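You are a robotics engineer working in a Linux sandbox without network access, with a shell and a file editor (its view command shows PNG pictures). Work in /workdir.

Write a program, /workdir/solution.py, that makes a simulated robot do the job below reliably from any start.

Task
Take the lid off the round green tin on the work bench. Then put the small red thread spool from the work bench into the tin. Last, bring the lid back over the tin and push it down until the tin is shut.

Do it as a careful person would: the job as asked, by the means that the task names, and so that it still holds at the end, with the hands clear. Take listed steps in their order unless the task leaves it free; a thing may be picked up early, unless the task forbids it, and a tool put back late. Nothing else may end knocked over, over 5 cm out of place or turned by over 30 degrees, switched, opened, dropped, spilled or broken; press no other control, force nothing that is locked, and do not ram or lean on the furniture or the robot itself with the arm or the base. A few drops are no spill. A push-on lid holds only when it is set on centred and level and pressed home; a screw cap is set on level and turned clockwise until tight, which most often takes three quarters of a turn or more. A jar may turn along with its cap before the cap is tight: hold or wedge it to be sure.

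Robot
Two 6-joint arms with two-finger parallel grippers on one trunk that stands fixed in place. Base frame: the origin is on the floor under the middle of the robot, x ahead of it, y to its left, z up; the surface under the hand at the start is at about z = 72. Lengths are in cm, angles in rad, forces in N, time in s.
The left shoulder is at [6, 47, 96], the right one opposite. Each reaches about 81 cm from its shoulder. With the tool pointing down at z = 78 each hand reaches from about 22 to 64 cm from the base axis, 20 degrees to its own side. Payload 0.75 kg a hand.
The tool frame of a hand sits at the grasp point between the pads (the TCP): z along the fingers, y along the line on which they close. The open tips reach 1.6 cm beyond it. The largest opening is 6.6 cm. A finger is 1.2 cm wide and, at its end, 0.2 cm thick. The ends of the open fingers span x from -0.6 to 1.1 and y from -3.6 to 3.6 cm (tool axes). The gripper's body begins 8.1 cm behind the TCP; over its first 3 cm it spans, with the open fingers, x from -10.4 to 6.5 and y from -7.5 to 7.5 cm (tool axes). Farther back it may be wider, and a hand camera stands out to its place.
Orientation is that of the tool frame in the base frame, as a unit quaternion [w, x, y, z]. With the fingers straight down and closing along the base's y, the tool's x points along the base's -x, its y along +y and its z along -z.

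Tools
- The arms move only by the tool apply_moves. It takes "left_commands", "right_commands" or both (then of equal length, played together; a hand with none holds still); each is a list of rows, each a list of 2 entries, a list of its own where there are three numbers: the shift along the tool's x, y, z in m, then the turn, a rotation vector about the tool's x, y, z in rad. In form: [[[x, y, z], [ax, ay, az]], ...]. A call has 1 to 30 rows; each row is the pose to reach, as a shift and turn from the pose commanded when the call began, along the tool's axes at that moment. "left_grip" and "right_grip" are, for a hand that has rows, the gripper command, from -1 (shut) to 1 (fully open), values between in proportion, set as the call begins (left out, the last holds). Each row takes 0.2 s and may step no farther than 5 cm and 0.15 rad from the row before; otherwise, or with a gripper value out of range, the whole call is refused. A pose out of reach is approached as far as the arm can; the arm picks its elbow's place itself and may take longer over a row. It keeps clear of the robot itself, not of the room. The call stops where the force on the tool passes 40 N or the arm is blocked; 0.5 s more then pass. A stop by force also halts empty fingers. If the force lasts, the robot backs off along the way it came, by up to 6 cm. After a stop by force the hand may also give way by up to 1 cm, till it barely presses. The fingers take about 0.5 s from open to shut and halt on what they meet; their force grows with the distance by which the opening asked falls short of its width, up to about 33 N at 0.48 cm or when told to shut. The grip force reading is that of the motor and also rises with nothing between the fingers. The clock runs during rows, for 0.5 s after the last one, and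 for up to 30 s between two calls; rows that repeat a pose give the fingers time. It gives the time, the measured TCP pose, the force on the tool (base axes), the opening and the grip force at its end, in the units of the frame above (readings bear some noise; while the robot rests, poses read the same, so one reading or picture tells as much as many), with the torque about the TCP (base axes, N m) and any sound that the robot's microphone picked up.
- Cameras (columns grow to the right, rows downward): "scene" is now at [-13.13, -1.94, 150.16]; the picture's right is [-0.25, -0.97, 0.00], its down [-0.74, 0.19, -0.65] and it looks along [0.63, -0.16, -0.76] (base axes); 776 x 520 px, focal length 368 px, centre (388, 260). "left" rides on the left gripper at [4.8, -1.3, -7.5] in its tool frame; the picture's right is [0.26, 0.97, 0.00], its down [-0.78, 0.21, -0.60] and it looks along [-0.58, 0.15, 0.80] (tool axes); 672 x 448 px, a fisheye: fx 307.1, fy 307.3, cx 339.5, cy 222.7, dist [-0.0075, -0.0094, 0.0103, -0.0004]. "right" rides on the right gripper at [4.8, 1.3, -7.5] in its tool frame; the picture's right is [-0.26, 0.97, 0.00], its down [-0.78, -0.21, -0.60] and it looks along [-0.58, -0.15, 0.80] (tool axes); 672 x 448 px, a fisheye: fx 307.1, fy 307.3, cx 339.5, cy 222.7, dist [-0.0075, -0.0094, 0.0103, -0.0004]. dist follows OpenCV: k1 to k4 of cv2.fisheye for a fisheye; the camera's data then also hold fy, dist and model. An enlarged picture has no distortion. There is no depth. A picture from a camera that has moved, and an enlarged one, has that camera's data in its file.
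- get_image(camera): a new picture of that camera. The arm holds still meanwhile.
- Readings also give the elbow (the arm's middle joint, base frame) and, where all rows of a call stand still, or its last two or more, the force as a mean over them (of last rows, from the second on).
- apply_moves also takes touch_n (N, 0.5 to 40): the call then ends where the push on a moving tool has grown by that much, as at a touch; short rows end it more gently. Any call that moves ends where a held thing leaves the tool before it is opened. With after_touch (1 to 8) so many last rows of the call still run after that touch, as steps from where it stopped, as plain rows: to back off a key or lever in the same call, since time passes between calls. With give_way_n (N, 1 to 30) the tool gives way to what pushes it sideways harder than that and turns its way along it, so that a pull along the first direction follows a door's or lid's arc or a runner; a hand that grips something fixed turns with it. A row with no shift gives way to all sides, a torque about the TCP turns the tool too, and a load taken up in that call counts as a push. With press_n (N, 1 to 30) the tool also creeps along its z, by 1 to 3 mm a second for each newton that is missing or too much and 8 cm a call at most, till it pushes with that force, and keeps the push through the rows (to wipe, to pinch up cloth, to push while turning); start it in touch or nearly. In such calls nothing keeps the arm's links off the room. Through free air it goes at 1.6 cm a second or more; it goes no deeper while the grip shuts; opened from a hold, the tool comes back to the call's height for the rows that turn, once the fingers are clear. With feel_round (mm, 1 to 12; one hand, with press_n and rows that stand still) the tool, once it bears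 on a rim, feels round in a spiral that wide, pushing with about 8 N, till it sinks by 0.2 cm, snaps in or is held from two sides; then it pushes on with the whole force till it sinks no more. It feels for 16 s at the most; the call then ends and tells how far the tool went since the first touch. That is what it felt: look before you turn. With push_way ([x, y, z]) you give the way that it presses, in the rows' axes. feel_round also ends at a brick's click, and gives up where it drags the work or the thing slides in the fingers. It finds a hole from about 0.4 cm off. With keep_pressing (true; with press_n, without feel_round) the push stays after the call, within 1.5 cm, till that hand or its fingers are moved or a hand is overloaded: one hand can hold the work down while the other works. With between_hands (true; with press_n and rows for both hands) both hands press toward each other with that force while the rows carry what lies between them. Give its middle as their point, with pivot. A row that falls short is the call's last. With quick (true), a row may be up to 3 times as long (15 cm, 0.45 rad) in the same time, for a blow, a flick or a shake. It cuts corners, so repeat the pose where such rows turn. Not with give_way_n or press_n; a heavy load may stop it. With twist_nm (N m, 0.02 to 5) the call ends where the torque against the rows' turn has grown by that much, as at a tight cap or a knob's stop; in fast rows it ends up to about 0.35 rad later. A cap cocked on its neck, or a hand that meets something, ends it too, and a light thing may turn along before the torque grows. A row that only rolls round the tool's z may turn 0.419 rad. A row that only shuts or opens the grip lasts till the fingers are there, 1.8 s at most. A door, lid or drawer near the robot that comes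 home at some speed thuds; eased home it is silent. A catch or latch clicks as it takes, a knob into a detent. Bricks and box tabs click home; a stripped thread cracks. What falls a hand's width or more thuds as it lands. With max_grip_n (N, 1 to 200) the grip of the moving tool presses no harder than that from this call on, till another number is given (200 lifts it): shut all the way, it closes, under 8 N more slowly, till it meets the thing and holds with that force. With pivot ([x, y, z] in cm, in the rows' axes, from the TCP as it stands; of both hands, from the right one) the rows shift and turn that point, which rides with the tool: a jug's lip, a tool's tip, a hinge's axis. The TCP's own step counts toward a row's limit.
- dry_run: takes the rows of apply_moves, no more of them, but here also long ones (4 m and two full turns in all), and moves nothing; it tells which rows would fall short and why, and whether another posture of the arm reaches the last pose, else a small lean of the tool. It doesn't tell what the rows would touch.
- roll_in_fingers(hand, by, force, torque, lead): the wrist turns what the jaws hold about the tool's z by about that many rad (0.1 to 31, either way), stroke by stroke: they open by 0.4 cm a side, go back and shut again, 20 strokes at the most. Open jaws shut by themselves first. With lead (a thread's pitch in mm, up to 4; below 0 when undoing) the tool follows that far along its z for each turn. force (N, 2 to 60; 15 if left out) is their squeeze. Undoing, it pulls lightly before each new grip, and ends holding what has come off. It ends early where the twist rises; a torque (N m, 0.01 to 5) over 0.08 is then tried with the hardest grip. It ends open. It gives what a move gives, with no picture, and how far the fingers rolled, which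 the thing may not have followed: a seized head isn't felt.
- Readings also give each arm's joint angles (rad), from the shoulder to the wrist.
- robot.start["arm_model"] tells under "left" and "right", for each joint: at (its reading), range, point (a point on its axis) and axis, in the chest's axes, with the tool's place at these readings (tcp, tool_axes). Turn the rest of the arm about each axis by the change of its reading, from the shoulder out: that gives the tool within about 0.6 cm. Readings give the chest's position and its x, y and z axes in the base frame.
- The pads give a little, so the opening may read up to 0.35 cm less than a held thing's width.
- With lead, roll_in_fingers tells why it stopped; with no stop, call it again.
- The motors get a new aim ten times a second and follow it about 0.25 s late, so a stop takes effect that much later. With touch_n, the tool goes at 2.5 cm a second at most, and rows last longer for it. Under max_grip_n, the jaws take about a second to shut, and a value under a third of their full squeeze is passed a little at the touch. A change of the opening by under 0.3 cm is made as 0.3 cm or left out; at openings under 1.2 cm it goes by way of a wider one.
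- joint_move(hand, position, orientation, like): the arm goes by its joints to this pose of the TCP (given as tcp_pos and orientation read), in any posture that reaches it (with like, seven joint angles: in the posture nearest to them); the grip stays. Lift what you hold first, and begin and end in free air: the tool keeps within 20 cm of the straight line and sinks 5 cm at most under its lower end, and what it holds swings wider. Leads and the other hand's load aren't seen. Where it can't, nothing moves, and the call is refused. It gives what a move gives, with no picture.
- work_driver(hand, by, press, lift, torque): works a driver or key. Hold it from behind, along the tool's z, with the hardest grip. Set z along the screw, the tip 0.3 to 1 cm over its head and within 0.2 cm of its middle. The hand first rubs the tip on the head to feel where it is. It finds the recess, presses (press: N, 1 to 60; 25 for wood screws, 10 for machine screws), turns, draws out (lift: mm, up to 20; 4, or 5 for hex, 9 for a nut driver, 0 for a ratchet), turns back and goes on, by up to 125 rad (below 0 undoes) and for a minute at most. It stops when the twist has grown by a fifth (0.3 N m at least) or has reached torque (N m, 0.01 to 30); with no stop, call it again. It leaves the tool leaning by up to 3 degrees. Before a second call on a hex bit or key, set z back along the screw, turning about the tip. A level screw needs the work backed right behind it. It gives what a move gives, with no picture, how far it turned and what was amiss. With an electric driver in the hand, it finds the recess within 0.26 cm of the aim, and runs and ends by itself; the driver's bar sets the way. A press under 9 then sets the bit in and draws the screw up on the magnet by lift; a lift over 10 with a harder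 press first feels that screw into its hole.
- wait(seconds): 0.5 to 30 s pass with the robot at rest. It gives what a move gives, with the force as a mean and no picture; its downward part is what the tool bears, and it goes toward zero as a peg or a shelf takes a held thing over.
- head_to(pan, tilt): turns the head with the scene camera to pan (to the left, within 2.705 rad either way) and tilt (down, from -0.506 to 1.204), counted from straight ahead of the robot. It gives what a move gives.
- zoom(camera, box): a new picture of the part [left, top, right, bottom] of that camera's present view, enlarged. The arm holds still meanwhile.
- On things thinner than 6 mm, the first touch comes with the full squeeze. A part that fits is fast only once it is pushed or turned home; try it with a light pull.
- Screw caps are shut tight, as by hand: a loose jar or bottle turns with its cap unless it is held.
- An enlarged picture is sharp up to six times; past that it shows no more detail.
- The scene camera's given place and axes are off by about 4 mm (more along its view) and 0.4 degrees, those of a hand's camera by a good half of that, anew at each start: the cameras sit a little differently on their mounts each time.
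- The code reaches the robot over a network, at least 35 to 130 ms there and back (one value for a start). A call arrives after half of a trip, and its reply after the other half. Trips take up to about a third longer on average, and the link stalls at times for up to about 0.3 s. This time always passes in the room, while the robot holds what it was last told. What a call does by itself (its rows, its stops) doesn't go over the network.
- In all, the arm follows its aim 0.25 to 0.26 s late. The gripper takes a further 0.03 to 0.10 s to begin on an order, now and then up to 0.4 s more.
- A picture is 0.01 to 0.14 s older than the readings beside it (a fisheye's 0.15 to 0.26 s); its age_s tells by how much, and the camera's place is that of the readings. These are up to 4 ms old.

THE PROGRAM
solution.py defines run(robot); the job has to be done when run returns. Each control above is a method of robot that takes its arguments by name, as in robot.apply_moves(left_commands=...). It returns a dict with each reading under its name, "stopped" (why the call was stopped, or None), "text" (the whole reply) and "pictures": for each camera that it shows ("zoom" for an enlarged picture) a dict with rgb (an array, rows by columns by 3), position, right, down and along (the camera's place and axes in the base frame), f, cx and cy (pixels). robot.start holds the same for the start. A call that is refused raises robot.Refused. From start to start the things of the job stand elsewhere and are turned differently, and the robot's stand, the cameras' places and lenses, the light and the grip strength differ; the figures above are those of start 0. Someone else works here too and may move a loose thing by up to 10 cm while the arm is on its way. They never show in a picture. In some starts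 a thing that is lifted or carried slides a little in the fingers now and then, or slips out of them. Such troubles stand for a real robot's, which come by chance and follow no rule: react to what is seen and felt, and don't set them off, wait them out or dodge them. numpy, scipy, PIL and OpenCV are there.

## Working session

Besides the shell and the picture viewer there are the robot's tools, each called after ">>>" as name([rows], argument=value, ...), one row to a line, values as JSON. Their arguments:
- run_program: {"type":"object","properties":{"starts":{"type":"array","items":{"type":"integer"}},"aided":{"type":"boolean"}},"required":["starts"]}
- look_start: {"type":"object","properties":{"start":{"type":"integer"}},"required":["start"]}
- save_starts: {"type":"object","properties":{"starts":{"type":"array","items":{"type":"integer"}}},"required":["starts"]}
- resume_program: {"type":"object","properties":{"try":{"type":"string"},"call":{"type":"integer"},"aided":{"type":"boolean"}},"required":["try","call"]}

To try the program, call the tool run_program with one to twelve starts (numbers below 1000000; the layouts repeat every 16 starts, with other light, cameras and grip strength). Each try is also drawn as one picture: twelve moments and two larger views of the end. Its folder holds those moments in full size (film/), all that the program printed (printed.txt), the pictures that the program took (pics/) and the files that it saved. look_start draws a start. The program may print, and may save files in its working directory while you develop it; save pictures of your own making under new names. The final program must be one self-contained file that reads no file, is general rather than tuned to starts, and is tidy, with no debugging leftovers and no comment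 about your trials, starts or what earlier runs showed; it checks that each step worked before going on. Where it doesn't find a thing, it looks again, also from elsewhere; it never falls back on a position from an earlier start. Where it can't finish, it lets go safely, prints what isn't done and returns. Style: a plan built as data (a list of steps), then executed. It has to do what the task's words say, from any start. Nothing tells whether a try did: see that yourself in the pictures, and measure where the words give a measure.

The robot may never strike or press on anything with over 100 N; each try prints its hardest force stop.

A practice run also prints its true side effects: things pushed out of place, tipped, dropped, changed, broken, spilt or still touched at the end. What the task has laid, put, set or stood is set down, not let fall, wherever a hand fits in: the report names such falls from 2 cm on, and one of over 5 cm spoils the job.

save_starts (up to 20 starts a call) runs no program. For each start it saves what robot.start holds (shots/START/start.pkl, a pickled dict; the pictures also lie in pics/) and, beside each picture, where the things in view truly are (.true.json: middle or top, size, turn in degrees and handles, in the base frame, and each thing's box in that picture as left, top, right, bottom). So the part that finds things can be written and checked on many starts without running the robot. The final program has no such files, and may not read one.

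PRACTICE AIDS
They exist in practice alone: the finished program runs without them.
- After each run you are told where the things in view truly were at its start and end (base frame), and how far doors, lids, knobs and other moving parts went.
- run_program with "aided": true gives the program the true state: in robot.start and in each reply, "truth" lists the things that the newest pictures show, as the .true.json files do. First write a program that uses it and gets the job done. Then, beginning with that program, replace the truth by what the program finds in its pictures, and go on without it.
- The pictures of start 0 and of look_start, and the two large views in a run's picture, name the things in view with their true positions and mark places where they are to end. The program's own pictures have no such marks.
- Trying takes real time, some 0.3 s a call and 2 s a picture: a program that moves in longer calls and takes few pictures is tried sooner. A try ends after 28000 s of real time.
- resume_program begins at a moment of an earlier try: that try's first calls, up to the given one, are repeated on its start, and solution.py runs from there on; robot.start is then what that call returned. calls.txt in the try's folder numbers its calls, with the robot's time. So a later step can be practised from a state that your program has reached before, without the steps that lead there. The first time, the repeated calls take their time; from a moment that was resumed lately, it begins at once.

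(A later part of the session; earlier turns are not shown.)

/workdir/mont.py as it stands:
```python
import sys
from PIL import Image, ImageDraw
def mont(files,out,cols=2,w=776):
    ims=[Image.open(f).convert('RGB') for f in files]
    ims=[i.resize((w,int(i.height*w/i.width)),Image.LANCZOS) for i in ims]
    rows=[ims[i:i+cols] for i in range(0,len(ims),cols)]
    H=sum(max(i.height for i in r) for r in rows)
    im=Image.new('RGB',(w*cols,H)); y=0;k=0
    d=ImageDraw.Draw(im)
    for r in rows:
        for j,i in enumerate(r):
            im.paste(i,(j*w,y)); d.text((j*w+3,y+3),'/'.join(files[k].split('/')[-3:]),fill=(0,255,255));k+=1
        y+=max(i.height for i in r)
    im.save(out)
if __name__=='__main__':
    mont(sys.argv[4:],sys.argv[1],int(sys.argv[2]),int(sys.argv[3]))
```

```bash
cd /workdir && cat src/d_arm.py src/e_look.py
```

```text
# ---------------------------------------------------------------- the robot

WRIST_LENGTH, MAX_OPENING, ROW_TIME, HEAD_TILT = 20.0, 6.6, 0.2, 0.95


def eased(count):
    return 0.5 - 0.5 * np.cos(np.pi * np.arange(1, count + 1) / count)


class Chain:
    """Kinematics of one arm, from the model that the robot gives at the start."""

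    JOINTS = [0, 1, 3, 4, 5, 6]

    def __init__(self, start, side):
        model = start["arm_model"][side]
        chest, axes = np.array(start["chest position"]), np.array(start["chest axes"])
        self.q0 = np.array(model["at"])[self.JOINTS]
        self.limits = np.array(model["range"])[self.JOINTS]
        self.points = np.array(model["point"])[self.JOINTS] @ axes + chest
        self.axes = unit(np.array(model["axis"])[self.JOINTS] @ axes)
        self.tcp0 = np.array(model["tcp"]) @ axes + chest
        self.tool0 = turn(rotvec_of((np.array(model["tool_axes"]) @ axes).T))
        self.shoulder = self.points[1]

    def forward(self, q):
        """Tool position, tool axes and Jacobian at the joint angles q."""
        rot, shift, points, axes = np.eye(3), np.zeros(3), [], []
        for axis, point, step in zip(self.axes, self.points, turn(self.axes * (q - self.q0)[:, None])):
            points.append(rot @ point + shift)
            axes.append(rot @ axis)
            shift, rot = shift + rot @ (point - step @ point), rot @ step
        tcp, axes = rot @ self.tcp0 + shift, np.array(axes)
        return tcp, rot @ self.tool0, np.vstack([np.cross(axes, tcp - np.array(points)).T, axes.T])

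    def inverse(self, pos, rot, q):
        """Joint angles near q for a tool pose, and by how much they miss it."""
        weight = np.array([1.0, 1.0, 1.0, 20.0, 20.0, 20.0])
        low, high = self.limits[:, 0] + 0.04, self.limits[:, 1] - 0.04
        low[2] = 0.3
        for _ in range(40):
            tcp, tool, jac = self.forward(q)
            miss = weight * np.r_[pos - tcp, rotvec_of(rot @ tool.T)]
            if norm(miss) < 2e-3:
                break
            jac = jac * weight[:, None]
            step = np.linalg.solve(jac.T @ jac + 0.3 * np.eye(6), jac.T @ miss)
            q = np.clip(q + step * min(1.0, 0.3 / np.abs(step).max()), low, high)
        return q, norm(miss)


class Arm:
    """Straight moves of one hand, with each joint led by as much as its friction holds it back."""

    FRICTION = np.array([0.004, 0.019, 0.006, 0.005, 0.007, 0.005])
    FINE_JOINTS = [1, 3, 4]

    def __init__(self, rig, side):
        self.rig, self.side = rig, side
        self.chain = Chain(rig.state, side)
        self.lead = np.zeros(6)
        self.load = None

    def read(self, name):
        return np.array(self.rig.state[f"{self.side}_{name}"], float)

    @property
    def pos(self):
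        return self.read("tcp_pos")

    @property
    def rot(self):
        return Rotation.from_quat(np.roll(self.read("orientation"), -1)).as_matrix()

    @property
    def joints(self):
        return self.read("joint angles")[Chain.JOINTS]

    def bearing(self, point):
        """The direction from the shoulder to a point."""
        return float(np.arctan2(*(point - self.chain.shoulder)[1::-1]))

    def distance(self, point):
        """The level distance from the shoulder to a point."""
        return norm((point - self.chain.shoulder)[:2])

    def stretch(self, pos, rot):
        """The distance from the shoulder to the wrist for a tool pose."""
        return norm(pos - WRIST_LENGTH * rot[:, 2] - self.chain.shoulder)

    def in_hand(self, pose):
        return Pose(self.rot.T @ (pose.origin - self.pos), self.rot.T @ pose.axis)

    def in_room(self, pose):
        return Pose(self.pos + self.rot @ pose.origin, self.rot @ pose.axis)

    def move(self, pos, rot=None, speed=11.0, pressing=False):
        """Go straight to a pose, easing in and out; speed is the mean, in cm/s."""
        shift = pos - self.pos
        spin = np.zeros(3) if rot is None else rotvec_of(rot @ self.rot.T)
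        count = max(int(np.ceil(max(norm(shift) / speed, norm(spin) / 0.25) / ROW_TIME)), 3)
        if count > 30:
            self.move(pos - shift / 2, turn(spin / 2) @ self.rot, speed)
            return self.move(pos, rot, speed, pressing)
        q = start = self.joints
        tcp, tool, _ = self.chain.forward(q)
        path = []
        for share in eased(count):
            q, miss = self.chain.inverse(tcp + share * shift, turn(share * spin) @ tool, q)
            if miss > 1.5:
                raise Setback(f"the {self.side} hand cannot reach that far")
            path.append(q)
        return self.play(start, path, pressing)

    def nudge(self, point, target, pressing=False):
        """Bring a point that rides with the tool to a place nearby. Shoulder and wrist alone do that most exactly."""
        q = self.joints
        jac = self.chain.forward(q)[2]
        slope = jac[:3] + np.cross(jac[3:].T, point - self.pos).T
        step = np.zeros(6)
        step[self.FINE_JOINTS] = np.linalg.solve(slope[:, self.FINE_JOINTS], target - point)
        if np.abs(step).max() > 0.08:
            return self.move(self.pos + target - point, None, 4.0, pressing)
        return self.play(q, [q + share * step for share in eased(3)], pressing)

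    def relax(self):
        """Stop pressing on whatever the hand touches."""
        self.play(self.joints, [self.joints] * 3, False)

    def play(self, start, path, pressing):
        """Send a path of joint angles as rows, and keep track of how far the aim leads each joint."""
        tcp, tool, _ = self.chain.forward(start + self.lead)
        rows, lead, anchor = [], np.zeros(6), start
        for count, q in enumerate(path, 1):
            moving = np.abs(q - anchor) > 0.0015
            lead = np.where(moving, np.sign(q - anchor) * self.FRICTION, lead)
            anchor = np.where(moving, q, anchor)
            aim = q + lead + np.where(lead == 0, self.lead * (1 - count / len(path)), 0)
            pos, rot, _ = self.chain.forward(aim)
            rows.append([(tool.T @ (pos - tcp) / 100).tolist(), rotvec_of(tool.T @ rot).tolist()])
        stopped = self.rig.call("apply_moves", **{f"{self.side}_commands": rows})["stopped"]
        self.lead = aim - self.joints
        if stopped:
            self.lead = np.zeros(6)
        elif not pressing:
            self.lead = np.clip((self.lead + lead) / 2, -1.4 * self.FRICTION, 1.4 * self.FRICTION)
        if self.load is not None and self.read("opening") < 1.0:
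            name, self.load = self.load.name, None
            raise Setback(f"the {name} slipped out of the fingers")
        if stopped and not pressing:
            raise Setback(f"the {self.side} arm was stopped: {stopped}")

    def grip(self, opening, force=200):
        """Set the opening with the arm at rest."""
        self.rig.call("apply_moves", max_grip_n=force, **{f"{self.side}_commands": [[[0.0] * 3, [0.0] * 3]] * 4,
                                                          f"{self.side}_grip": 2 * opening / MAX_OPENING - 1})


class Rig:
    """The robot, with its latest readings, its cameras and the sounds heard so far."""

    def __init__(self, robot):
        self.robot = robot
        self.state = dict(robot.start)
        self.sounds = []
        self.arms = [Arm(self, "left"), Arm(self, "right")]
        self.head = None

    def call(self, name, **arguments):
        try:
            reply = getattr(self.robot, name)(**arguments)
        except self.robot.Refused as refusal:
            raise Setback(f"{name} was refused: {refusal}") from refusal
        self.state.update(reply)
        self.sounds += re.findall(r"\w+", " ".join(re.findall(r"^heard.*", reply["text"], re.MULTILINE)))
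        return reply

    def picture(self, camera):
        return View(self.call("get_image", camera=camera)["pictures"][camera])

    def turn_head(self, pan):
        self.call("head_to", pan=pan, tilt=HEAD_TILT)
        self.head = self.picture("scene")

    def enlarged(self, point, width):
        """A picture from the head that shows about so many centimetres across at a point."""
        size = self.head.size
        half = size / 2 * min(1.0, width * self.head.scale(point) / size[0])
        middle = np.clip(self.head.project(point), half, size - half)
        box = np.r_[middle - half, middle + half].round().astype(int).tolist()
        return View(self.call("zoom", camera="scene", box=box)["pictures"]["zoom"])


# ---------------------------------------------------------------- looking for things

BENCH_MIDDLE = np.array([42.0, 0.0, BENCH_Z])
SAFE_Z = 90.0


class Job:
    """What is known so far: the poses of the things as the head sees them, and where the lid sat on the tin."""

    def __init__(self, robot):
        self.rig = Rig(robot)
        self.lid = self.tin = self.spool = None
        self.lid_hand = self.spool_hand = self.way = None
        self.seat = Pose(LID_SEAT * UP, UP)


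def park(arm):
    """Draw a hand up and back to its own side, out of the head's view of the bench."""
    place = arm.chain.shoulder + [24.0, -9.0 * np.sign(arm.chain.shoulder[1]), 9.0]
    if arm.pos[2] < SAFE_Z - 2:
        rise = at_height(arm.pos, SAFE_Z - 1)
        while arm.stretch(rise, arm.rot) > 59.0:
            rise = rise + 0.5 * unit(at_height(place - rise, 0.0))
        arm.move(rise, speed=8.0)
    if norm(arm.pos - place) > 4.0:
        arm.move(place, tool_axes(arm.bearing(place)))


def views_of_bench(rig):
    """Ever more views of the bench: from the head, with the head turned, and from the free hands."""
    yield rig.enlarged(BENCH_MIDDLE, 105.0)
    for pan in (0.5, -0.5):
        rig.turn_head(pan)
        view = rig.enlarged(BENCH_MIDDLE + [0.0, 70.0 * pan, 0.0], 80.0)
        rig.turn_head(0.0)
        yield view
    for arm in rig.arms:
        side = np.sign(arm.chain.shoulder[1])
        for place in ([36.0, 6.0 * side, 101.0], [47.0, 16.0 * side, 101.0], [36.0, 34.0 * side, 101.0]):
            if arm.load is None:
                arm.move(np.array(place), tool_axes(arm.bearing(place), 0.15))
                view = rig.picture(arm.side)
                park(arm)
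                yield view


def search(rig, name, find, good):
    for view in views_of_bench(rig):
        fit = find(view)
        if fit.score > good:
            return fit.pose
    raise Setback(f"the {name} is nowhere to be seen")


def lid_anywhere(view):
    """The lid on the tin or flat on the bench, or else in any way that it may have fallen."""
    levels = BENCH_Z + KNOB_HEIGHT + np.array([0.0, LID_SEAT])
    fit = find_lid(view, at_height(BENCH_MIDDLE, levels.mean()), levels, [UP], 2)
    if fit.score < 0.4:
        fit = find_lid(view, at_height(BENCH_MIDDLE, levels.mean()), np.arange(levels[0], levels[1] + 3, 1.2),
                       tilted_axes(UP, 0.6, 0.1))
    return fit


def locate_lid(job):
    job.lid = search(job.rig, "lid", lid_anywhere, 0.3)


def locate_tin(job):
    """Measure the tin's place in an enlarged picture of its foot, after a search if it is not where it was."""
    for _ in range(3):
        if job.tin is not None:
            fit = fit_tin(job.rig.enlarged(along(job.tin, 3.0), 42.0), job.tin, 2, False, 1.5)
            if fit.score > 0.55:
                job.tin = fit.pose
                return
        job.tin = search(job.rig, "tin", lambda view: find_tin(view, BENCH_MIDDLE, 45.0, job.lid), 0.45)
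    raise Setback("the tin does not show clearly")


def locate_spool(job):
    def find(view):
        overhead = view.dist is not None
        return find_spool(view, BENCH_MIDDLE, 55.0, 1.0 if overhead else 0.02, 0.08 if overhead else 0.01)
    job.spool = search(job.rig, "spool", find, 0.38)


def see_lid(arm, guess, rise=1.5, tip=0.15):
    """The lid in the hand's own picture, and so in terms of that arm's readings."""
    view, knob = arm.rig.picture(arm.side), along(guess, KNOB_HEIGHT)
    for rise, tip in ((rise, tip), (7.5, 0.6)):
        heights = knob[2] + np.linspace(-rise, rise, 2 * int(np.ceil(rise / 0.95)) + 1)
        heights = heights[(heights > BENCH_Z + 1.0) & (heights < view.eye[2] - 5.0)]
        fit = find_lid(view, knob, heights, tilted_axes(guess.axis, tip, 0.07))
        if fit.score > 0.42:
            return fit.pose
    raise Setback("the hand's camera does not show the lid")


def see_spool(arm, guess):
    view = arm.rig.picture(arm.side)
    fit = fit_spool(view, [guess], 1.0, 0.08)
    if fit.score < 0.45:
        fit = max(fit, find_spool(view, guess.origin, 14.0, 1.0, 0.08), key=lambda fit: fit.score)
    if fit.score < 0.3:
        raise Setback("the hand's camera does not show the spool")
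    return fit.pose


def see_tin(arm, guess):
    fit = fit_tin(arm.rig.picture(arm.side), guess, 3, True, 2.0)
    if fit.score < 0.35 or abs(fit.pose.origin[2] - BENCH_Z) > 2.5:
        raise Setback("the hand's camera does not show the tin")
    return fit.pose


def bare_spots(job):
    """Points on the bench, and how far each is from anything that is not bare wood."""
    view = job.rig.enlarged(BENCH_MIDDLE, 135.0)
    grid = np.stack(np.meshgrid(np.arange(10.0, 75.0, 0.5), np.arange(-60.0, 60.0, 0.5), [BENCH_Z]), -1)[:, :, 0]
    pixels = view.project(grid)
    rgb = view.sample(blur(view.rgb, 1.0), pixels) + 1
    tint = np.log(rgb[..., ::2] / rgb[..., 1:2])
    around = np.abs(np.linalg.norm(grid - job.tin.origin, axis=-1) - 16.0) < 4.0
    bare = np.linalg.norm(tint - np.median(tint[around], 0), axis=-1) < 0.2
    bare &= (rgb[..., 1] > 0.4 * np.median(rgb[around, 1])) & view.shows(pixels)
    bare = cv2.medianBlur(bare.astype(np.uint8), 3)
    room = 0.5 * cv2.distanceTransform(np.pad(bare, 1), cv2.DIST_L2, 5)[1:-1, 1:-1]
    return grid[::2, ::2].reshape(-1, 3), room[::2, ::2].ravel()


def distances(points, point):
    return np.linalg.norm((points - point)[..., :2], axis=-1)
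```

```bash
cd /workdir && cat src/f_steps.py src/g_plan.py src/x_dbg.py vt.py
```

```text
# ---------------------------------------------------------------- handling things

Load = namedtuple("Load", "name pose origin")  # its pose in the hand, and the hand's pose when it was taken

EASY_STRETCH, FULL_STRETCH = 54.0, 57.3
KNOB_IN_HAND = np.array([0.45, 0.0, 0.7])
KNOB_OPENING, SPOOL_OPENING, SPOOL_GRIP = 4.6, 5.2, 15


def close_in(arm, pose, see, hand_pose, stages):
    """Go to hand_pose(pose) by way of offsets in the tool's axes, looking again at each; gives the pose last seen."""
    stage = 0
    for _ in range(len(stages) + 6):
        goal, rot = hand_pose(pose)
        arm.move(goal + rot @ stages[stage], rot, 6.0 if stage else 11.0)
        pose = see(arm, pose)
        if norm(hand_pose(pose)[0] - goal) > (1.3 if stage else 2.5):
            if stage:
                arm.move(goal + rot @ stages[0], rot, 6.0)
            stage = 0
        elif stage + 1 < len(stages):
            stage += 1
        else:
            return pose
    raise Setback("the hand does not get into place")


def settle(arm, target, within, carried=np.zeros(3)):
    """Bring a point, given in the tool's axes, to a target by small corrections."""
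    for _ in range(4):
        point = arm.pos + arm.rot @ carried
        if norm(point - target) < within:
            break
        arm.nudge(point, target)


def take(arm, name, pose, widths, force):
    arm.grip(0.0, force)
    if not widths[0] < arm.read("opening") < widths[1]:
        raise Setback(f"the fingers missed the {name}")
    arm.load = Load(name, arm.in_hand(pose), (arm.pos, arm.rot))


def lower(arm, target, carried=np.zeros(3), depth=3.0):
    """Sink over a target until the hand or its load bears on something; tells whether it does."""
    step = 0.013 * arm.distance(target)
    for _ in range(int(depth / step) + 1):
        point = arm.pos + arm.rot @ carried
        arm.nudge(point, at_height(target, point[2] - step), pressing=True)
        sunk = (point[2] - (arm.pos + arm.rot @ carried)[2]) / step
        if sunk < 0.3 or sunk < 0.7 and arm.read("contact_force")[2] > 10.0:
            return True
    return False


def let_go(arm, opening):
    arm.relax()
    arm.load = None
    arm.grip(opening)


def set_down(arm, goal, rot, opening):
    arm.move(goal + 1.2 * UP, rot, 6.0)
    if not lower(arm, goal):
        raise Setback(f"the {arm.load.name} found nothing to rest on")
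    let_go(arm, opening)


# ---------------------------------------------------------------- the lid

def on_tin(lid, tin):
    """Whether the lid lies on the tin as a shut one does."""
    return norm(lid.origin - along(tin, LID_SEAT)) < 2.5 and angle_between(lid.axis, UP) < 0.15


def lid_lean(job, arm):
    """As much lean as keeps the elbow well bent at the tin and at the lid."""
    excess = max(arm.distance(job.tin.origin), arm.distance(job.lid.origin)) - (EASY_STRETCH - 0.5)
    return float(np.arcsin(np.clip(excess / WRIST_LENGTH, 0.0, 0.48)))


def find_lid_and_tin(job):
    locate_lid(job)
    locate_tin(job)


def grip_lid(job):
    """Take the lid by its knob. If it sits on the tin, note how both stand: it has to go back just so."""
    untouched = last_sound(job) != "pop" and on_tin(job.lid, job.tin)
    if untouched or job.lid_hand is None:
        job.lid_hand = min(job.rig.arms, key=lambda arm: arm.distance(job.lid.origin) + 5.0 * (arm.side == "left"))
    arm = job.lid_hand
    lean = lid_lean(job, arm)

    def hand_pose(lid):
        rot = swing(UP, lid.axis) @ tool_axes(arm.bearing(lid.origin), lean)
        return along(lid, KNOB_HEIGHT) - rot @ KNOB_IN_HAND, rot

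    arm.grip(KNOB_OPENING)
    lid = close_in(arm, job.lid, see_lid, hand_pose, [[1.5, 0.0, -8.0], [0.0, 0.0, -2.8], [0.0, 0.0, -0.3]])
    settle(arm, along(lid, KNOB_HEIGHT), 0.2, KNOB_IN_HAND)
    take(arm, "lid", lid, (1.5, 2.4), 200)
    job.lid = see_held_lid(arm)
    if untouched:
        locate_tin(job)
        job.seat = Pose(job.lid.origin - job.tin.origin, job.lid.axis)


def see_held_lid(arm):
    lid = see_lid(arm, arm.in_room(arm.load.pose), 0.9)
    if norm(along(arm.in_hand(lid), KNOB_HEIGHT) - KNOB_IN_HAND) > 1.8:
        raise Setback("the knob is not between the fingers")
    arm.load = arm.load._replace(pose=arm.in_hand(lid))
    return lid


def carry_lid(arm, target, speed=10.0, lean=None):
    """Move the held lid to a pose, with the hand facing it from the shoulder."""
    lid = arm.in_room(arm.load.pose)
    rot = swing(UP, target.axis) @ turn(UP * (arm.bearing(target.origin) - arm.bearing(lid.origin))) \
        @ swing(lid.axis, UP) @ arm.rot
    arm.move(target.origin - rot @ arm.load.pose.origin, rot, speed)


def lift_lid(job):
    """Lift the lid straight up until it is well above the rim."""
    arm = job.lid_hand
    lid = arm.in_room(arm.load.pose)
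    way = lid.axis if angle_between(lid.axis, UP) < 0.1 else UP
    arm.move(arm.pos + 2.5 * way, None, 2.5)
    lowest = rings(arm.in_room(arm.load.pose), LID_SHAPE[:1], 24)[0, :, 2].min()
    arm.move(arm.pos + max(BENCH_Z + TIN_HEIGHT + 2.5 - lowest, 1.0) * way, None, 6.0)
    job.lid = see_held_lid(arm)


def lay_lid_aside(job):
    arm = job.lid_hand
    spots, room = bare_spots(job)
    apart, reach = distances(spots, job.tin.origin), distances(spots, arm.chain.shoulder)
    cost = 10.0 * np.maximum(LID_RADIUS + 2.5 - room, 0.0) + 0.2 * apart + 2.0 * np.maximum(np.abs(reach - 42.0) - 9.0, 0.0)
    cost[apart < TIN_RADIUS + LID_RADIUS + 3.5] = np.inf
    spot = spots[cost.argmin()]
    if room[cost.argmin()] < LID_RADIUS - 1.5:
        raise Setback("there is no room for the lid on the bench")
    level = job.seat.axis
    carry_lid(arm, Pose(at_height(spot, job.lid.origin[2]), level))
    lid = see_held_lid(arm)
    set_down(arm, arm.pos + spot - lid.origin, swing(lid.axis, level) @ arm.rot, KNOB_OPENING)
    park(arm)


def tin_is_open(job):
    find_lid_and_tin(job)
    return job.lid.origin[2] < BENCH_Z + 2.0 and distances(job.lid.origin, job.tin.origin) > TIN_RADIUS + LID_RADIUS - 1


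def seat_pose(job):
    """Where the lid has to go, in terms of the readings of the arm that holds it."""
    locate_tin(job)
    return Pose(job.tin.origin + job.seat.origin, job.seat.axis)


def bring_lid_over_tin(job):
    arm = job.lid_hand
    seat = Pose(job.tin.origin + job.seat.origin, job.seat.axis)
    for _ in range(6):
        carry_lid(arm, Pose(along(seat, 3.6), seat.axis))
        job.lid = see_held_lid(arm)
        seat = seat_pose(job)
        if distances(job.lid.origin, seat.origin) < 0.7 and angle_between(job.lid.axis, seat.axis) < 0.035:
            return
    raise Setback("the lid does not come to hang level over the tin")


def last_sound(job):
    """What the lid was last heard to do: it comes off with a pop and goes home with a snap."""
    return next((word for word in reversed(job.rig.sounds) if word in ("pop", "snap")), None)


def snapped(job):
    return last_sound(job) == "snap"


def push_lid_home(job):
    """Set the lid on the tin and press. Where its skirt rides on the rim, ease it over toward its high side."""
    arm = job.lid_hand
    seat = Pose(job.tin.origin + job.seat.origin, job.seat.axis)
    settle(arm, along(seat, 2.2), 0.15, arm.load.pose.origin)
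    for _ in range(5):
        lower(arm, seat.origin, arm.load.pose.origin, 4.0)
        if snapped(job):
            return
        job.lid = see_held_lid(arm)
        height = job.lid.origin[2] - seat.origin[2]
        if height < 0.45 and angle_between(job.lid.axis, seat.axis) < 0.04:
            for depth in (1.2, 1.8, 2.4, 3.0):
                arm.move(arm.pos - depth * seat.axis, None, 3.0, pressing=True)
                if snapped(job) or arm.read("contact_force")[2] > 31.0:
                    break
            return
        high_side = unit(at_height(seat.axis - job.lid.axis, 0.0))
        seat = Pose(at_height(job.lid.origin, seat.origin[2]) + 0.5 * high_side, seat.axis)
        arm.nudge(job.lid.origin, job.lid.origin + 0.25 * UP)
        settle(arm, along(seat, height + 0.2), 0.12, arm.load.pose.origin)
    raise Setback("the lid keeps riding on the rim")


def release_lid(job):
    let_go(job.lid_hand, KNOB_OPENING)
    park(job.lid_hand)


def tin_is_shut(job):
    find_lid_and_tin(job)
    return snapped(job) and on_tin(job.lid, job.tin)


# ---------------------------------------------------------------- the spool

WayIn = namedtuple("WayIn", "lean height short")  # the TCP's height over the floor, and how far short of the middle


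def hand_outline():
    """Points on the opened fingers, the camera and the underside of the gripper's body, in the tool's axes."""
    z = np.arange(1.6, -8.1, -0.8)
    stations = [-6.0, -4.0, 0.0, 1.6]
    edges = np.interp(z, stations, [-1.4, -1.2, -0.3, 0.0]), np.interp(z, stations, [3.5, 2.7, 1.4, 1.0])
    y = SPOOL_OPENING / 2 + np.interp(z, stations, [2.0, 1.5, 0.6, 0.3])
    fingers = [np.column_stack([x, side * y, z]) for x in edges for side in (-1, 1)]
    camera = np.mgrid[3.8:5.9, -2.5:2.6, -6.5:-6.0].reshape(3, -1).T
    body = np.mgrid[-10.5:6.6, -7.5:7.6, -8.1:-8.0].reshape(3, -1).T
    return np.vstack([*fingers, camera, body])


def clearance(pos, rot, tin):
    """How near the hand in this pose comes to the tin's wall."""
    points = pos + hand_outline() @ rot.T
    above = np.maximum(points[:, 2] - tin.origin[2] - TIN_HEIGHT, 0.0)
    return float(np.hypot(distances(points, tin.origin) - TIN_RADIUS, above).min())


def upright(spool):
    return abs(spool.axis[2]) > 0.7


def pose_in_tin(arm, tin, way):
    heading = arm.bearing(tin.origin)
    back = -np.array([np.cos(heading), np.sin(heading), 0.0])
    return along(tin, TIN_FLOOR + way.height) + way.short * back, tool_axes(heading, way.lean)


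def way_into_tin(arm, tin, spool):
    """The best way for this hand to set the spool on the tin's floor, or None if it does not reach in."""
    heights = (3.1, 3.7, 4.3) if upright(spool) else (2.2, 2.6)
    ways = [WayIn(lean, height, short) for lean in np.arange(0.1, 0.36, 0.05) for height in heights
            for short in np.arange(0.0, 4.6, 0.75)]
    merits = []
    for way in ways:
        pos, rot = pose_in_tin(arm, tin, way)
        slack = min(FULL_STRETCH - arm.stretch(pos, rot), 3.0), min(clearance(pos, rot, tin) - 1.1, 1.0)
        merits.append(0.3 * slack[0] + slack[1] - 0.6 * way.height - way.lean if min(slack) > 0 else -np.inf)
    return ways[int(np.argmax(merits))] if np.isfinite(max(merits)) else None


def grasp_of_spool(arm, spool, tin, way):
    """The hand's pose on the spool: as near to facing it from the shoulder as its lie and the tin allow."""
    bearing = arm.bearing(spool.origin)
    rolls = np.radians(np.arange(-90, 91, 15))
    if not upright(spool):
        rolls = (np.arctan2(spool.axis[1], spool.axis[0]) - bearing + np.pi / 2) % np.pi - np.pi / 2 + np.pi * np.arange(-1, 2)
        rolls = rolls[np.abs(rolls) < 2.0]
    foot = spool.origin - (SPOOL_HEIGHT / 2 if upright(spool) else SPOOL_RADIUS) * UP
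    best = None
    for roll in rolls:
        rot = tool_axes(bearing + roll, way.lean)
        pos = foot + way.height * UP - at_height(rot @ KNOB_IN_HAND, 0.0)
        merit = min(clearance(pos, rot, tin), 1.8) + min(FULL_STRETCH + 1 - arm.stretch(pos, rot), 0.0) - 0.5 * abs(roll)
        if best is None or merit > best[0]:
            best = merit, pos, rot
    return best[1:]


def grip_spool(job, arm, way):
    arm.grip(SPOOL_OPENING)

    def hand_pose(spool):
        return grasp_of_spool(arm, spool, job.tin, way)

    spool = close_in(arm, job.spool, see_spool, hand_pose, [[4.0, 0.0, -11.0], [0.5, 0.0, -4.8], [0.0, 0.0, -0.3]])
    settle(arm, hand_pose(spool)[0], 0.2)
    take(arm, "spool", spool, (1.6, 3.2), SPOOL_GRIP)
    job.spool_hand = arm


def pick_up_spool(job):
    """Take the spool with a hand that reaches into the tin; if that hand cannot get at it, the other brings it nearer."""
    locate_tin(job)
    locate_spool(job)
    near, far = sorted(job.rig.arms, key=lambda arm: arm.distance(job.spool.origin))
    for arm in (near, far):
        way = way_into_tin(arm, job.tin, job.spool)
        if way is not None:
            break
    else:
        raise Setback("neither hand reaches into the tin")
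    if arm is far and arm.stretch(*grasp_of_spool(arm, job.spool, job.tin, way)) > FULL_STRETCH:
        pass_spool_on(job, near, far)
        locate_spool(job)
    grip_spool(job, arm, way)
    job.way = way


def pass_spool_on(job, arm, other):
    """Set the spool down on bare wood where both hands reach it."""
    spots, room = bare_spots(job)
    reach = np.maximum(distances(spots, arm.chain.shoulder), distances(spots, other.chain.shoulder))
    apart = distances(spots, job.tin.origin) - TIN_RADIUS
    spot = spots[np.argmin(reach + 4.0 * np.maximum(4.5 - room, 0.0) + 2.0 * np.maximum(7.0 - apart, 0.0))]
    excess = max(arm.distance(spot), arm.distance(job.spool.origin)) - EASY_STRETCH
    way = WayIn(float(np.arcsin(np.clip(excess / WRIST_LENGTH, 0.1, 0.4))), 3.1 if upright(job.spool) else 2.2, 0.0)
    grip_spool(job, arm, way)
    goal, rot = at_height(spot, arm.pos[2]), tool_axes(arm.bearing(spot), way.lean)
    rise = (BENCH_Z + TIN_HEIGHT + 2.0 + way.height - arm.pos[2]) * UP
    arm.move(arm.pos + rise, None, 7.0)
    arm.move(goal + rise, rot, 9.0)
    set_down(arm, goal, rot, SPOOL_OPENING)
    park(arm)


def set_spool_in_tin(job):
    arm, way = job.spool_hand, job.way
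    over = (TIN_HEIGHT + 2.0) * UP

    def hand_pose(tin):
        pos, rot = pose_in_tin(arm, tin, way)
        return pos + over, rot

    arm.move(arm.pos + over, None, 7.0)
    tin = close_in(arm, job.tin, see_tin, hand_pose, [[8.0, 0.0, -2.0], [0.0, 0.0, 0.0]])
    goal, rot = pose_in_tin(arm, tin, way)
    set_down(arm, goal, rot, SPOOL_OPENING - 0.8)
    park(arm)


def spool_is_in_tin(job):
    locate_tin(job)
    locate_spool(job)
    return distances(job.spool.origin, job.tin.origin) < TIN_RADIUS - 1.0


# ---------------------------------------------------------------- the plan

Step = namedtuple("Step", "aim moves check tries")


def look_round(job):
    for arm in job.rig.arms:
        park(arm)
    job.rig.turn_head(0.0)
    find_lid_and_tin(job)


def things_are_found(job):
    return job.lid is not None and job.tin is not None


PLAN = [
    Step("find the tin and its lid", [look_round], things_are_found, 2),
    Step("take the lid off the tin", [grip_lid, lift_lid, lay_lid_aside], tin_is_open, 6),
    Step("put the spool into the tin", [pick_up_spool, set_spool_in_tin], spool_is_in_tin, 6),
    Step("shut the tin", [locate_lid, grip_lid, lift_lid, bring_lid_over_tin, push_lid_home, release_lid], tin_is_shut, 6),
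]


def clear_hands(job):
    """Put back what a hand still holds, open it and draw it away."""
    for arm in job.rig.arms:
        try:
            if arm.load is not None:
                pos, rot = arm.load.origin
                height = max(arm.pos[2], pos[2] + 3.0, SAFE_Z - 4.0)
                arm.move(at_height(arm.pos, height), None, 5.0)
                arm.move(at_height(pos, height), rot)
                arm.move(pos + 1.2 * UP, rot, 6.0)
                lower(arm, pos)
        except Setback as setback:
            print(f"While putting it back: {setback}.")
        try:
            if arm.read("opening") < KNOB_OPENING - 0.5:
                let_go(arm, KNOB_OPENING)
            park(arm)
        except Setback as setback:
            print(f"While drawing back: {setback}.")


def attempt(job, step):
    """Make the moves of a step, clear the hands if one fails, and tell whether its aim is reached."""
    try:
        for move in step.moves:
            move(job)
    except Setback as setback:
        print(f"Trying to {step.aim}: {setback}.")
        clear_hands(job)
    try:
        return step.check(job)
    except Setback as setback:
        print(f"Checking on the step to {step.aim}: {setback}.")
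        return False


def run(robot):
    job = Job(robot)
    for index, step in enumerate(PLAN):
        if not any(attempt(job, step) for _ in range(step.tries)):
            clear_hands(job)
            print("Not done: " + "; ".join(later.aim for later in PLAN[index:]) + ".")
            return
    print("Done: the spool is in the tin and the tin is shut.")


import time as _time
np.set_printoptions(precision=2,suppress=True,linewidth=250)
_TR={}
def _tr():
    o=[]
    for n,k,dz in (('lid','L',1.68),('biscuit tin','T',4.2),('thread spool','S',0)):
        if n in _TR: o.append(f"{k}{np.array(_TR[n]['centre'])-[0,0,dz]}/{_TR[n].get('tilt')}")
    return ' '.join(o)
_call=Rig.call
def call(self,name,**a):
    r=_call(self,name,**a)
    if 'truth' in r:
        for t in r['truth']: _TR[t['name']]=t
    self.n=getattr(self,'n',0)+1
    self.extra=[l for l in r['text'].split('\n') if not l.startswith(('t:','left_','right_','chest','head p','right joints','left joints','taken'))] if name=='apply_moves' else []
    return r
Rig.call=call
def _show(arm,tag,*x):
    L=arm.rig.state
    print('   ',arm.rig.n,tag,arm.side[0],'t',L['t'],'p',arm.pos,*x,'F',arm.read('contact_force').round().astype(int),'ld',(arm.lead*1000).round().astype(int),'o',arm.read('opening'),L['stopped'] or '',*arm.rig.extra,_tr())
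def _wrapm(name):
    f=getattr(Arm,name)
    def g(self,*a,**k):
        if name=='nudge': c=self.rot.T@(a[0]-self.pos)
        try: return f(self,*a,**k)
        finally:
            x=['e',self.pos-a[0]] if name=='move' else ['e',self.pos+self.rot@c-a[1]] if name=='nudge' else []
            _show(self,name,*x)
    setattr(Arm,name,g)
for _n in ('move','nudge','relax','grip'): _wrapm(_n)
def _ps(p): return 'None' if p is None else f"{p.origin} tilt {np.degrees(p.axis[:2])}"
def _wrapf(name):
    f=globals()[name]
    def g(*a,**k):
        g.depth[0]+=1; t0=_time.time()
        try: r=f(*a,**k)
        finally: g.depth[0]-=1
        if g.depth[0]==0: print('  *',name,'hand' if a[0].dist is not None else 'scene',round(r.score,2),_ps(r.pose),'%.1fs'%(_time.time()-t0))
        return r
    g.depth=_D
    globals()[name]=g
_D=[0]
for _n in ('find_lid','find_tin','fit_tin','find_spool','fit_spool'): _wrapf(_n)
def _wraps(f):
    def g(job):
        print('==',f.__name__); r=f(job)
        if r is not None: print('== ->',r)
        return r
    return g
PLAN=[s._replace(moves=[_wraps(m) for m in s.moves],check=_wraps(s.check)) for s in PLAN]
_w=way_into_tin
def way_into_tin(*a):
    r=_w(*a); print('  way',a[0].side,r); return r
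import pickle,sys,time,glob,json
src=''.join(open(f'/workdir/src/{n}.py').read() for n in ('a_head','b_view','c1_green'))
import os
if os.path.exists('/workdir/src/c2_spool.py'): src+=open('/workdir/src/c2_spool.py').read()
exec(src)
np.set_printoptions(precision=2,suppress=True,linewidth=200)
from PIL import Image
import mont
def draw(view,items,f,up=1):
    im=cv2.resize(view.rgb.astype(np.uint8),None,fx=up,fy=up,interpolation=cv2.INTER_CUBIC)
    for pose,shape,col in items:
        if pose is None: continue
        for u in view.project(np.vstack([view.outline(pose,shape,90)]+([rings(pose,shape[-1:],60)[0]] if shape is TIN_SHAPE else [])+([[along(pose,KNOB_HEIGHT)]] if shape is LID_SHAPE else []))):
            if np.abs(u).max()<5000: cv2.circle(im,tuple((((u+.5)*up-.5)*16).astype(int)),16,col,-1,cv2.LINE_AA,4)
    Image.fromarray(im).save(f); return f
def tilt(p): return np.degrees(p.axis[:2])
def truth(tr):
    T={t['name']:t for t in tr or []}; o={}
    if 'lid' in T: o['lid']=np.array(T['lid']['centre'])-[0,0,1.68]; o['lt']=T['lid']['tilt']
    if 'biscuit tin' in T: o['tin']=np.array(T['biscuit tin']['centre'])-[0,0,4.2]
    if 'thread spool' in T: o['spool']=np.array(T['thread spool']['centre']); o['st']=T['thread spool']['tilt']
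    return o
def load(run,n):
    f=glob.glob(f'/workdir/runs/{run}/pics/{n:03d}_*.png')[0]; j=json.load(open(f[:-4]+'.json'))
    j['rgb']=np.array(Image.open(f).convert('RGB')); return j
def picfile(run,n):
    calls=[int(l.split()[0]) for l in open(f'/workdir/runs/{run}/calls.txt') if 'get_image' in l or 'zoom' in l]
    fs=[f for f in sorted(glob.glob(f'/workdir/runs/{run}/pics/*.png')) if '/000_' not in f]
    return fs[calls.index(n)]
def load(run,n):
    f=picfile(run,n); j=json.load(open(f[:-4]+'.json'))
    j['rgb']=np.array(Image.open(f).convert('RGB')); return j
import re
def logged(run,what):
    """(call number, previous arm line, result line) for each vision result in printed.txt"""
    pics=[int(l.split()[0]) for l in open(f'/workdir/runs/{run}/calls.txt') if 'get_image' in l]
    out=[]; last=None; used=set()
    for l in open(f'/workdir/runs/{run}/printed.txt'):
        m=re.match(r'\s+(\d+) (move|nudge|grip|relax)',l)
        if m: last=(int(m.group(1)),l)
        elif l.startswith('  * ') and what in l and 'hand' in l and last and last[0]+1 in pics and last[0] not in used:
            used.add(last[0]); out.append((last[0]+1,last[1],l))
    return out
def vec(l,key): return np.array(re.search(re.escape(key)+r'\[([^\]]*)\]',l).group(1).split(),float)
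```

```bash
cd /workdir && ls runs && sed -n '/== locate_lid/,$p' runs/011_start2/printed.txt | cut -c1-260 | head -120
```

```text
002_start0
003_start0
004_start2
005_start2
006_start2
006_start7
007_start2
008_start13
008_start6
010_start0
010_start1
011_start1
011_start2
011_start3
011_start4
== locate_lid
  * find_lid scene 0.9 [ 36.68 -30.98  72.  ] tilt [0. 0.] 0.2s
== grip_lid
    62 grip r t 84.1 p [ 29.92 -38.04 105.58] F [ 1  1 -7] ld [ -3 -15  -2   4   1  -3] o 4.6  L[ 36.7  -30.9   72.02]/0 T[39.2 -7.8 72. ]/0 S[37.  -4.6 74.5]/0
    63 move r t 87.0 p [ 35.78 -31.57  83.46] e [ 0.03 -0.1  -0.39] F [-10  -6   3] ld [ 4 14 -7 -2 -3 -6] o 4.6  L[ 36.7  -30.9   72.02]/0 T[39.2 -7.8 72. ]/0 S[37.  -4.6 74.5]/0
  * find_lid hand 0.99 [ 36.75 -31.07  72.07] tilt [1.16 1.8 ] 0.3s
    65 move r t 89.1 p [ 37.16 -30.71  78.54] e [-0.13 -0.05 -0.16] F [-9 -6  4] ld [ 3 18 -8 -4 -6  2] o 4.6  L[ 36.7  -30.9   72.02]/0 T[39.2 -7.8 72. ]/0 S[37.  -4.6 74.5]/0
  * find_lid hand 0.87 [ 36.99 -31.02  72.17] tilt [1.58 1.61] 0.3s
    67 move r t 90.7 p [ 37.44 -30.52  76.21] e [-0.06  0.17 -0.09] F [-9 -4  5] ld [-6 17 -6  4 -6 -6] o 4.6  L[ 36.7  -30.9   72.02]/0 T[39.2 -7.8 72. ]/0 S[37.  -4.6 74.5]/0
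  * find_lid hand 0.85 [ 36.96 -30.98  72.25] tilt [1.02 1.31] 0.3s
    69 nudge r t 92.4 p [ 37.5  -30.81  75.91] e [ 0.06 -0.14 -0.16] F [-2 -3  4] ld [ 1 16  0 -2  1 -3] o 4.6  L[ 36.7  -30.9   72.02]/0 T[39.2 -7.8 72. ]/0 S[37.  -4.6 74.5]/0
    70 nudge r t 93.6 p [ 37.34 -30.62  76.12] e [-0.1   0.06  0.05] F [ 1  0 -9] ld [  0 -18   0   1   5   3] o 4.6  L[ 36.7  -30.9   72.02]/0 T[39.2 -7.8 72. ]/0 S[37.  -4.6 74.5]/0
    71 grip r t 95.2 p [ 37.36 -30.64  76.15] F [ 4  0 -1] ld [  0 -18   0   1   5   3] o 1.94  L[ 36.6  -30.6   72.02]/0 T[39.2 -7.8 72. ]/0 S[37.  -4.6 74.5]/0
  * find_lid hand 0.9 [ 36.84 -30.67  72.3 ] tilt [1.05 1.32] 0.4s
== lift_lid
    73 move r t 97.4 p [ 37.35 -30.63  78.63] e [-0.06 -0.05 -0.02] F [ -2  -1 -11] ld [  0 -19  -6   1   6   3] o 1.94  L[ 36.6  -30.6   74.52]/0 T[39.2 -7.8 72. ]/0 S[37.  -4.6 74.5]/0
    74 move r t 99.6 p [ 37.42 -30.4   87.26] e [-0.09  0.03  0.11] F [ -1   0 -10] ld [  4 -18  -5   4   5  -2] o 1.94  L[ 36.6  -30.3   83.12]/0 T[39.2 -7.8 72. ]/0 S[37.  -4.6 74.5]/0
  * find_lid hand 0.74 [ 36.9  -30.44  83.42] tilt [1.49 1.39] 0.4s
== bring_lid_over_tin
    76 move r t 103.3 p [40.28 -7.92 86.29] e [ 0.02 -0.26 -0.56] F [-12 -16  -1] ld [ 3 13 -6  1  3 -6] o 1.94  L[39.4  -8.   82.12]/2 T[39.2 -7.8 72. ]/0 S[37.  -4.6 74.5]/0
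  * find_lid hand 0.87 [39.81 -8.26 82.46] tilt [0.99 3.79] 0.3s
  * fit_tin scene 0.98 [39.11 -7.84 72.  ] tilt [0. 0.] 0.0s
== push_lid_home
    79 nudge r t 105.3 p [40.38 -7.62 85.32] e [ 0.15  0.06 -0.13] F [0 0 3] ld [ 0 18  0  7 -3  0] o 1.94  L[39.5  -7.7  81.22]/2 T[39.2 -7.8 72. ]/0 S[37.  -4.6 74.5]/0
    80 nudge r t 106.6 p [40.07 -7.78 85.3 ] e [-0.22 -0.13 -0.14] F [ 7  8 -7] ld [  0 -21   0   3   3   1] o 1.94  L[39.1  -7.8  81.22]/2 T[39.2 -7.8 72. ]/0 S[37.  -4.6 74.5]/0
    81 nudge r t 107.8 p [40.31 -7.78 85.32] e [ 0.06 -0.13 -0.13] F [ 3  2 -6] ld [  0 -21   0  -1  -8   0] o 1.94  L[39.4  -7.8  81.22]/2 T[39.2 -7.8 72. ]/0 S[37.  -4.6 74.5]/0
    82 nudge r t 109.0 p [40.3  -7.66 85.29] e [ 0.06  0.03 -0.16] F [ 9 12 -6] ld [  0 -19  -2   5   5   0] o 1.94  L[39.4  -7.7  81.22]/2 T[39.2 -7.8 72. ]/0 S[37.  -4.6 74.5]/0
    83 nudge r t 110.2 p [40.22 -7.74 84.6 ] e [-0.02  0.01 -0.01] F [ -9 -11   1] ld [ 0 18  0 -1  1 -2] o 1.94  L[39.3  -7.8  80.42]/2 T[39.2 -7.8 72. ]/0 S[37.  -4.6 74.5]/0
    84 nudge r t 111.5 p [40.26 -7.68 83.78] e [-0.    0.05 -0.15] F [-14 -16   1] ld [ -2  13   9  -1 -12   0] o 1.94  L[39.3  -7.8  79.62]/3 T[39.2 -7.8 72. ]/0 S[37.  -4.6 74.5]/0
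    85 nudge r t 112.7 p [40.24 -7.69 83.38] e [-0.02  0.03  0.27] F [-12 -15   4] ld [ 0 23  0 -5 -8 -2] o 1.94  L[39.3  -7.7  79.22]/0 T[39.3 -7.8 72. ]/0 S[37.1 -4.5 74.5]/0
    86 nudge r t 113.9 p [40.3  -7.63 83.26] e [0.05 0.08 0.55] F [-5 -7 11] ld [  0  31   1   1 -14  -1] o 1.94  heard: snap L[39.4  -7.7  79.12]/0 T[39.4 -7.7 72. ]/0 S[37.2 -4.4 74.5]/0
== release_lid
    87 relax r t 115.2 p [40.35 -7.56 83.5 ] F [-4 -5 -1] ld [ 0 -1  5  0 -5  0] o 1.94  heard: pop L[39.4  -7.6  79.32]/0 T[39.4 -7.6 72. ]/0 S[37.2 -4.4 74.5]/0
    88 grip r t 116.9 p [40.39 -7.54 83.5 ] F [1 1 0] ld [ 0 -1  5  0 -5  0] o 4.66  L[39.4  -7.6  79.22]/0 T[39.4 -7.6 72. ]/0 S[37.2 -4.4 74.5]/0
    89 move r t 118.4 p [40.26 -7.62 88.87] e [-0.13 -0.08 -0.13] F [-1  0 -8] ld [ -1 -17  -8   0   9  -5] o 4.66  L[39.4  -7.6  79.22]/0 T[39.4 -7.6 72. ]/0 S[37.2 -4.4 74.5]/0
    90 move r t 122.5 p [ 29.68 -37.91 105.29] e [-0.34  0.1   0.31] F [10  5  5] ld [ 1 -8  1 -5 10  0] o 4.66  L[39.4  -7.6  79.22]/0 T[39.4 -7.6 72. ]/0 S[37.2 -4.4 74.5]/0
== tin_is_shut
  * find_lid scene 0.59 [39.36 -7.59 79.1 ] tilt [0. 0.] 0.1s
  * fit_tin scene 0.98 [39.3  -7.64 72.  ] tilt [0. 0.] 0.0s
== -> False
== locate_lid
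  * find_lid scene 0.6 [39.36 -7.59 79.1 ] tilt [0. 0.] 0.1s
== grip_lid
    94 grip r t 124.6 p [ 29.68 -37.92 105.29] F [11  5  4] ld [ 1 -8  1 -5 10  0] o 4.66  L[39.4  -7.6  79.22]/0 T[39.4 -7.6 72. ]/0 S[37.2 -4.4 74.5]/0
    95 move r t 128.6 p [38.7  -8.76 90.48] e [ 0.02 -0.37 -0.47] F [-13 -16  -3] ld [ 5 17 -8 -2  7 -6] o 4.66  L[39.4  -7.6  79.22]/0 T[39.4 -7.6 72. ]/0 S[37.2 -4.4 74.5]/0
  * find_lid hand 0.92 [39.7  -7.97 79.4 ] tilt [-0.04  2.14] 0.4s
    97 move r t 130.8 p [40.2  -7.32 85.89] e [ 0.21  0.06 -0.14] F [-12 -16   1] ld [ 4 15 -1 -4 -7  6] o 4.66  L[39.4  -7.6  79.22]/0 T[39.4 -7.6 72. ]/0 S[37.2 -4.4 74.5]/0
  * find_lid hand 0.85 [39.93 -7.93 79.48] tilt [0.37 2.18] 0.2s
    99 move r t 132.4 p [40.38 -7.32 83.62] e [0.13 0.11 0.01] F [2 2 5] ld [-3 19  6  3 -5  0] o 4.66  L[39.4  -7.6  79.22]/0 T[39.4 -7.6 72. ]/0 S[37.2 -4.4 74.5]/0
  * find_lid hand 0.8 [39.8  -7.96 79.46] tilt [-0.24  1.52] 0.4s
    101 nudge r t 134.3 p [39.96 -7.61 83.21] e [-0.14 -0.1  -0.07] F [-7 -8  3] ld [ 1 19 -1  4  6  1] o 4.66  L[39.4  -7.6  79.22]/0 T[39.4 -7.6 72. ]/0 S[37.2 -4.4 74.5]/0
    102 grip r t 135.9 p [39.96 -7.71 83.19] F [-13 -15   1] ld [ 1 19 -1  4  6  1] o 1.94  L[39.3  -7.5  79.22]/0 T[39.3 -7.5 72. ]/0 S[37.1 -4.3 74.5]/0
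  * find_lid hand 0.86 [39.67 -7.75 79.52] tilt [0.34 1.83] 0.2s
== lift_lid
    104 move r t 138.1 p [39.89 -7.86 85.29] e [-0.08 -0.23 -0.4 ] F [-1  0 -9] ld [  0 -19  -8   0  10   0] o 1.94  L[39.2  -7.7  81.32]/0 T[39.2 -7.5 72. ]/0 S[37.1 -4.3 74.5]/0
    105 move r t 139.3 p [39.98 -7.72 86.93] e [ 0.08  0.08 -0.1 ] F [  0  -1 -10] ld [  0 -22  -3   1   7  -1] o 1.94  L[39.3  -7.5  83.02]/0 T[39.2 -7.5 72. ]/0 S[37.1 -4.3 74.5]/0
  * find_lid hand 0.86 [39.74 -7.75 83.28] tilt [0.4  2.16] 0.3s
== bring_lid_over_tin
    107 move r t 141.0 p [40.23 -7.47 86.92] e [-0.03  0.21  0.26] F [-16 -17  -3] ld [-6 20 -3  0  6 -1] o 1.94  L[39.5  -7.3  82.92]/1 T[39.2 -7.5 72. ]/0 S[37.1 -4.3 74.5]/0
  * find_lid hand 0.87 [39.93 -7.54 83.25] tilt [0.63 2.5 ] 0.3s
  * fit_tin scene 0.95 [39.12 -7.51 72.  ] tilt [0. 0.] 0.0s
== push_lid_home
    110 nudge r t 143.0 p [40.27 -7.48 85.24] e [ 0.14  0.08 -0.04] F [-13 -14   0] ld [ 0 18  2  0 -4  0] o 1.94  L[39.5  -7.3  81.22]/2 T[39.2 -7.5 72. ]/0 S[37.1 -4.3 74.5]/0
    111 nudge r t 144.2 p [40.1  -7.59 85.44] e [-0.07 -0.05  0.17] F [-8 -9 -4] ld [ 0 -1  3  5  1  0] o 1.94  L[39.3  -7.4  81.42]/2 T[39.2 -7.5 72. ]/0 S[37.1 -4.3 74.5]/0
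    112 nudge r t 145.4 p [40.21 -7.41 85.22] e [ 0.06  0.16 -0.05] F [-7 -8  2] ld [ 0 19  0  0 -3  1] o 1.94  L[39.5  -7.3  81.22]/2 T[39.2 -7.5 72. ]/0 S[37.1 -4.3 74.5]/0
    113 nudge r t 146.7 p [40.12 -7.72 85.24] e [-0.05 -0.21 -0.03] F [-2 -2 -2] ld [ 0  0  0 -4  2  0] o 1.94  L[39.4  -7.6  81.32]/3 T[39.2 -7.5 72. ]/0 S[37.1 -4.3 74.5]/0
    114 nudge r t 147.9 p [40.22 -7.54 84.61] e [0.09 0.09 0.04] F [-7 -8  3] ld [ 0 19  0  5 -3  0] o 1.94  L[39.5  -7.4  80.62]/2 T[39.2 -7.5 72. ]/0 S[37.1 -4.3 74.5]/0
    115 nudge r t 149.1 p [40.26 -7.45 83.88] e [ 0.12  0.18 -0.06] F [ -9 -10   2] ld [ 0 20  0 -1  2  2] o 1.94  L[39.5  -7.3  79.92]/4 T[39.2 -7.5 72. ]/0 S[37.1 -4.3 74.5]/0
    116 nudge r t 150.3 p [40.24 -7.43 83.77] e [0.1  0.2  0.56] F [-13 -13   4] ld [ 0 28  0 -1  3  2] o 1.94  L[39.4  -7.3  79.82]/4 T[39.2 -7.5 72. ]/0 S[37.1 -4.3 74.5]/0
  * find_lid hand 0.87 [39.74 -7.7  80.12] tilt [3.4  4.49] 0.3s
    118 nudge r t 152.0 p [40.23 -7.5  83.91] e [-0.02 -0.09 -0.11] F [-3 -4 -9] ld [  0 -21   3   0   3   0] o 1.94  L[39.4  -7.4  79.92]/5 T[39.2 -7.5 72. ]/0 S[37.1 -4.3 74.5]/0
    119 nudge r t 153.3 p [39.99 -7.53 83.9 ] e [ 0.09  0.13 -0.06] F [ 0 -1 -2] ld [ 0  0  0  5 10  1] o 1.94  L[39.2  -7.4  79.92]/5 T[39.2 -7.5 72. ]/0 S[37.  -4.3 74.5]/0
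    120 nudge r t 154.5 p [39.95 -7.64 83.92] e [ 0.04  0.01 -0.04] F [-3 -4 -4] ld [0 0 0 0 6 0] o 1.94  L[39.1  -7.5  79.92]/5 T[39.1 -7.6 72. ]/0 S[36.9 -4.4 74.5]/0
    121 nudge r t 155.8 p [39.94 -7.62 83.42] e [0.03 0.06 0.17] F [-1  0  6] ld [  0  20   5   0 -10   0] o 1.94  L[39.2  -7.5  79.42]/2 T[39.1 -7.6 72.1]/0 S[37.  -4.4 74.6]/0
    122 nudge r t 157.0 p [40.   -7.56 83.19] e [0.11 0.12 0.43] F [-16 -19   4] ld [ 0 30 -4 -1 -4  0] o 1.94  L[39.2  -7.4  79.22]/0 T[39.2 -7.5 72. ]/0 S[37.1 -4.3 74.5]/0
    123 nudge r t 158.2 p [40.01 -7.55 83.19] e [0.1  0.11 0.67] F [-7 -6  9] ld [  0  27   7   0 -16  -1] o 1.94  L[39.2  -7.4  79.22]/0 T[39.2 -7.5 72. ]/0 S[37.1 -4.3 74.5]/0
  * find_lid hand 0.88 [39.74 -7.55 79.55] tilt [1.2  2.04] 0.3s
    125 move r t 159.8 p [40.03 -7.51 83.07] e [0.04 0.1  1.08] F [ 5  5 19] ld [  0  36  13   0 -22   0] o 1.94  heard: snap L[39.3  -7.4  79.12]/0 T[39.3 -7.4 72. ]/0 S[37.1 -4.2 74.5]/0
== release_lid
    126 relax r t 161.1 p [40.02 -7.51 83.06] F [7 6 2] ld [0 0 0 0 0 0] o 1.94  L[39.3  -7.4  79.12]/0 T[39.3 -7.4 72. ]/0 S[37.2 -4.2 74.5]/0
    127 grip r t 162.7 p [40.   -7.49 83.06] F [-1 -3 -2] ld [0 0 0 0 0 0] o 4.66  L[39.3  -7.4  79.12]/0 T[39.3 -7.4 72. ]/0 S[37.2 -4.2 74.5]/0
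    128 move r t 164.1 p [39.98 -7.55 88.92] e [-0.02 -0.06 -0.08] F [-1  0 -8] ld [  1 -19  -8   0   8   0] o 4.66  L[39.3  -7.4  79.12]/0 T[39.3 -7.4 72. ]/0 S[37.2 -4.2 74.5]/0
    129 move r t 168.1 p [ 29.83 -38.16 105.34] e [-0.19 -0.15  0.36] F [11  5  5] ld [ 6 -7  2 -7 10  7] o 4.66  L[39.3  -7.4  79.12]/0 T[39.3 -7.4 72. ]/0 S[37.2 -4.2 74.5]/0
== tin_is_shut
  * find_lid scene 0.57 [39.11 -7.32 79.1 ] tilt [0. 0.] 0.1s
  * fit_tin scene 0.94 [39.15 -7.4  72.  ] tilt [0. 0.] 0.0s
== -> True
Done: the spool is in the tin and the tin is shut.
```

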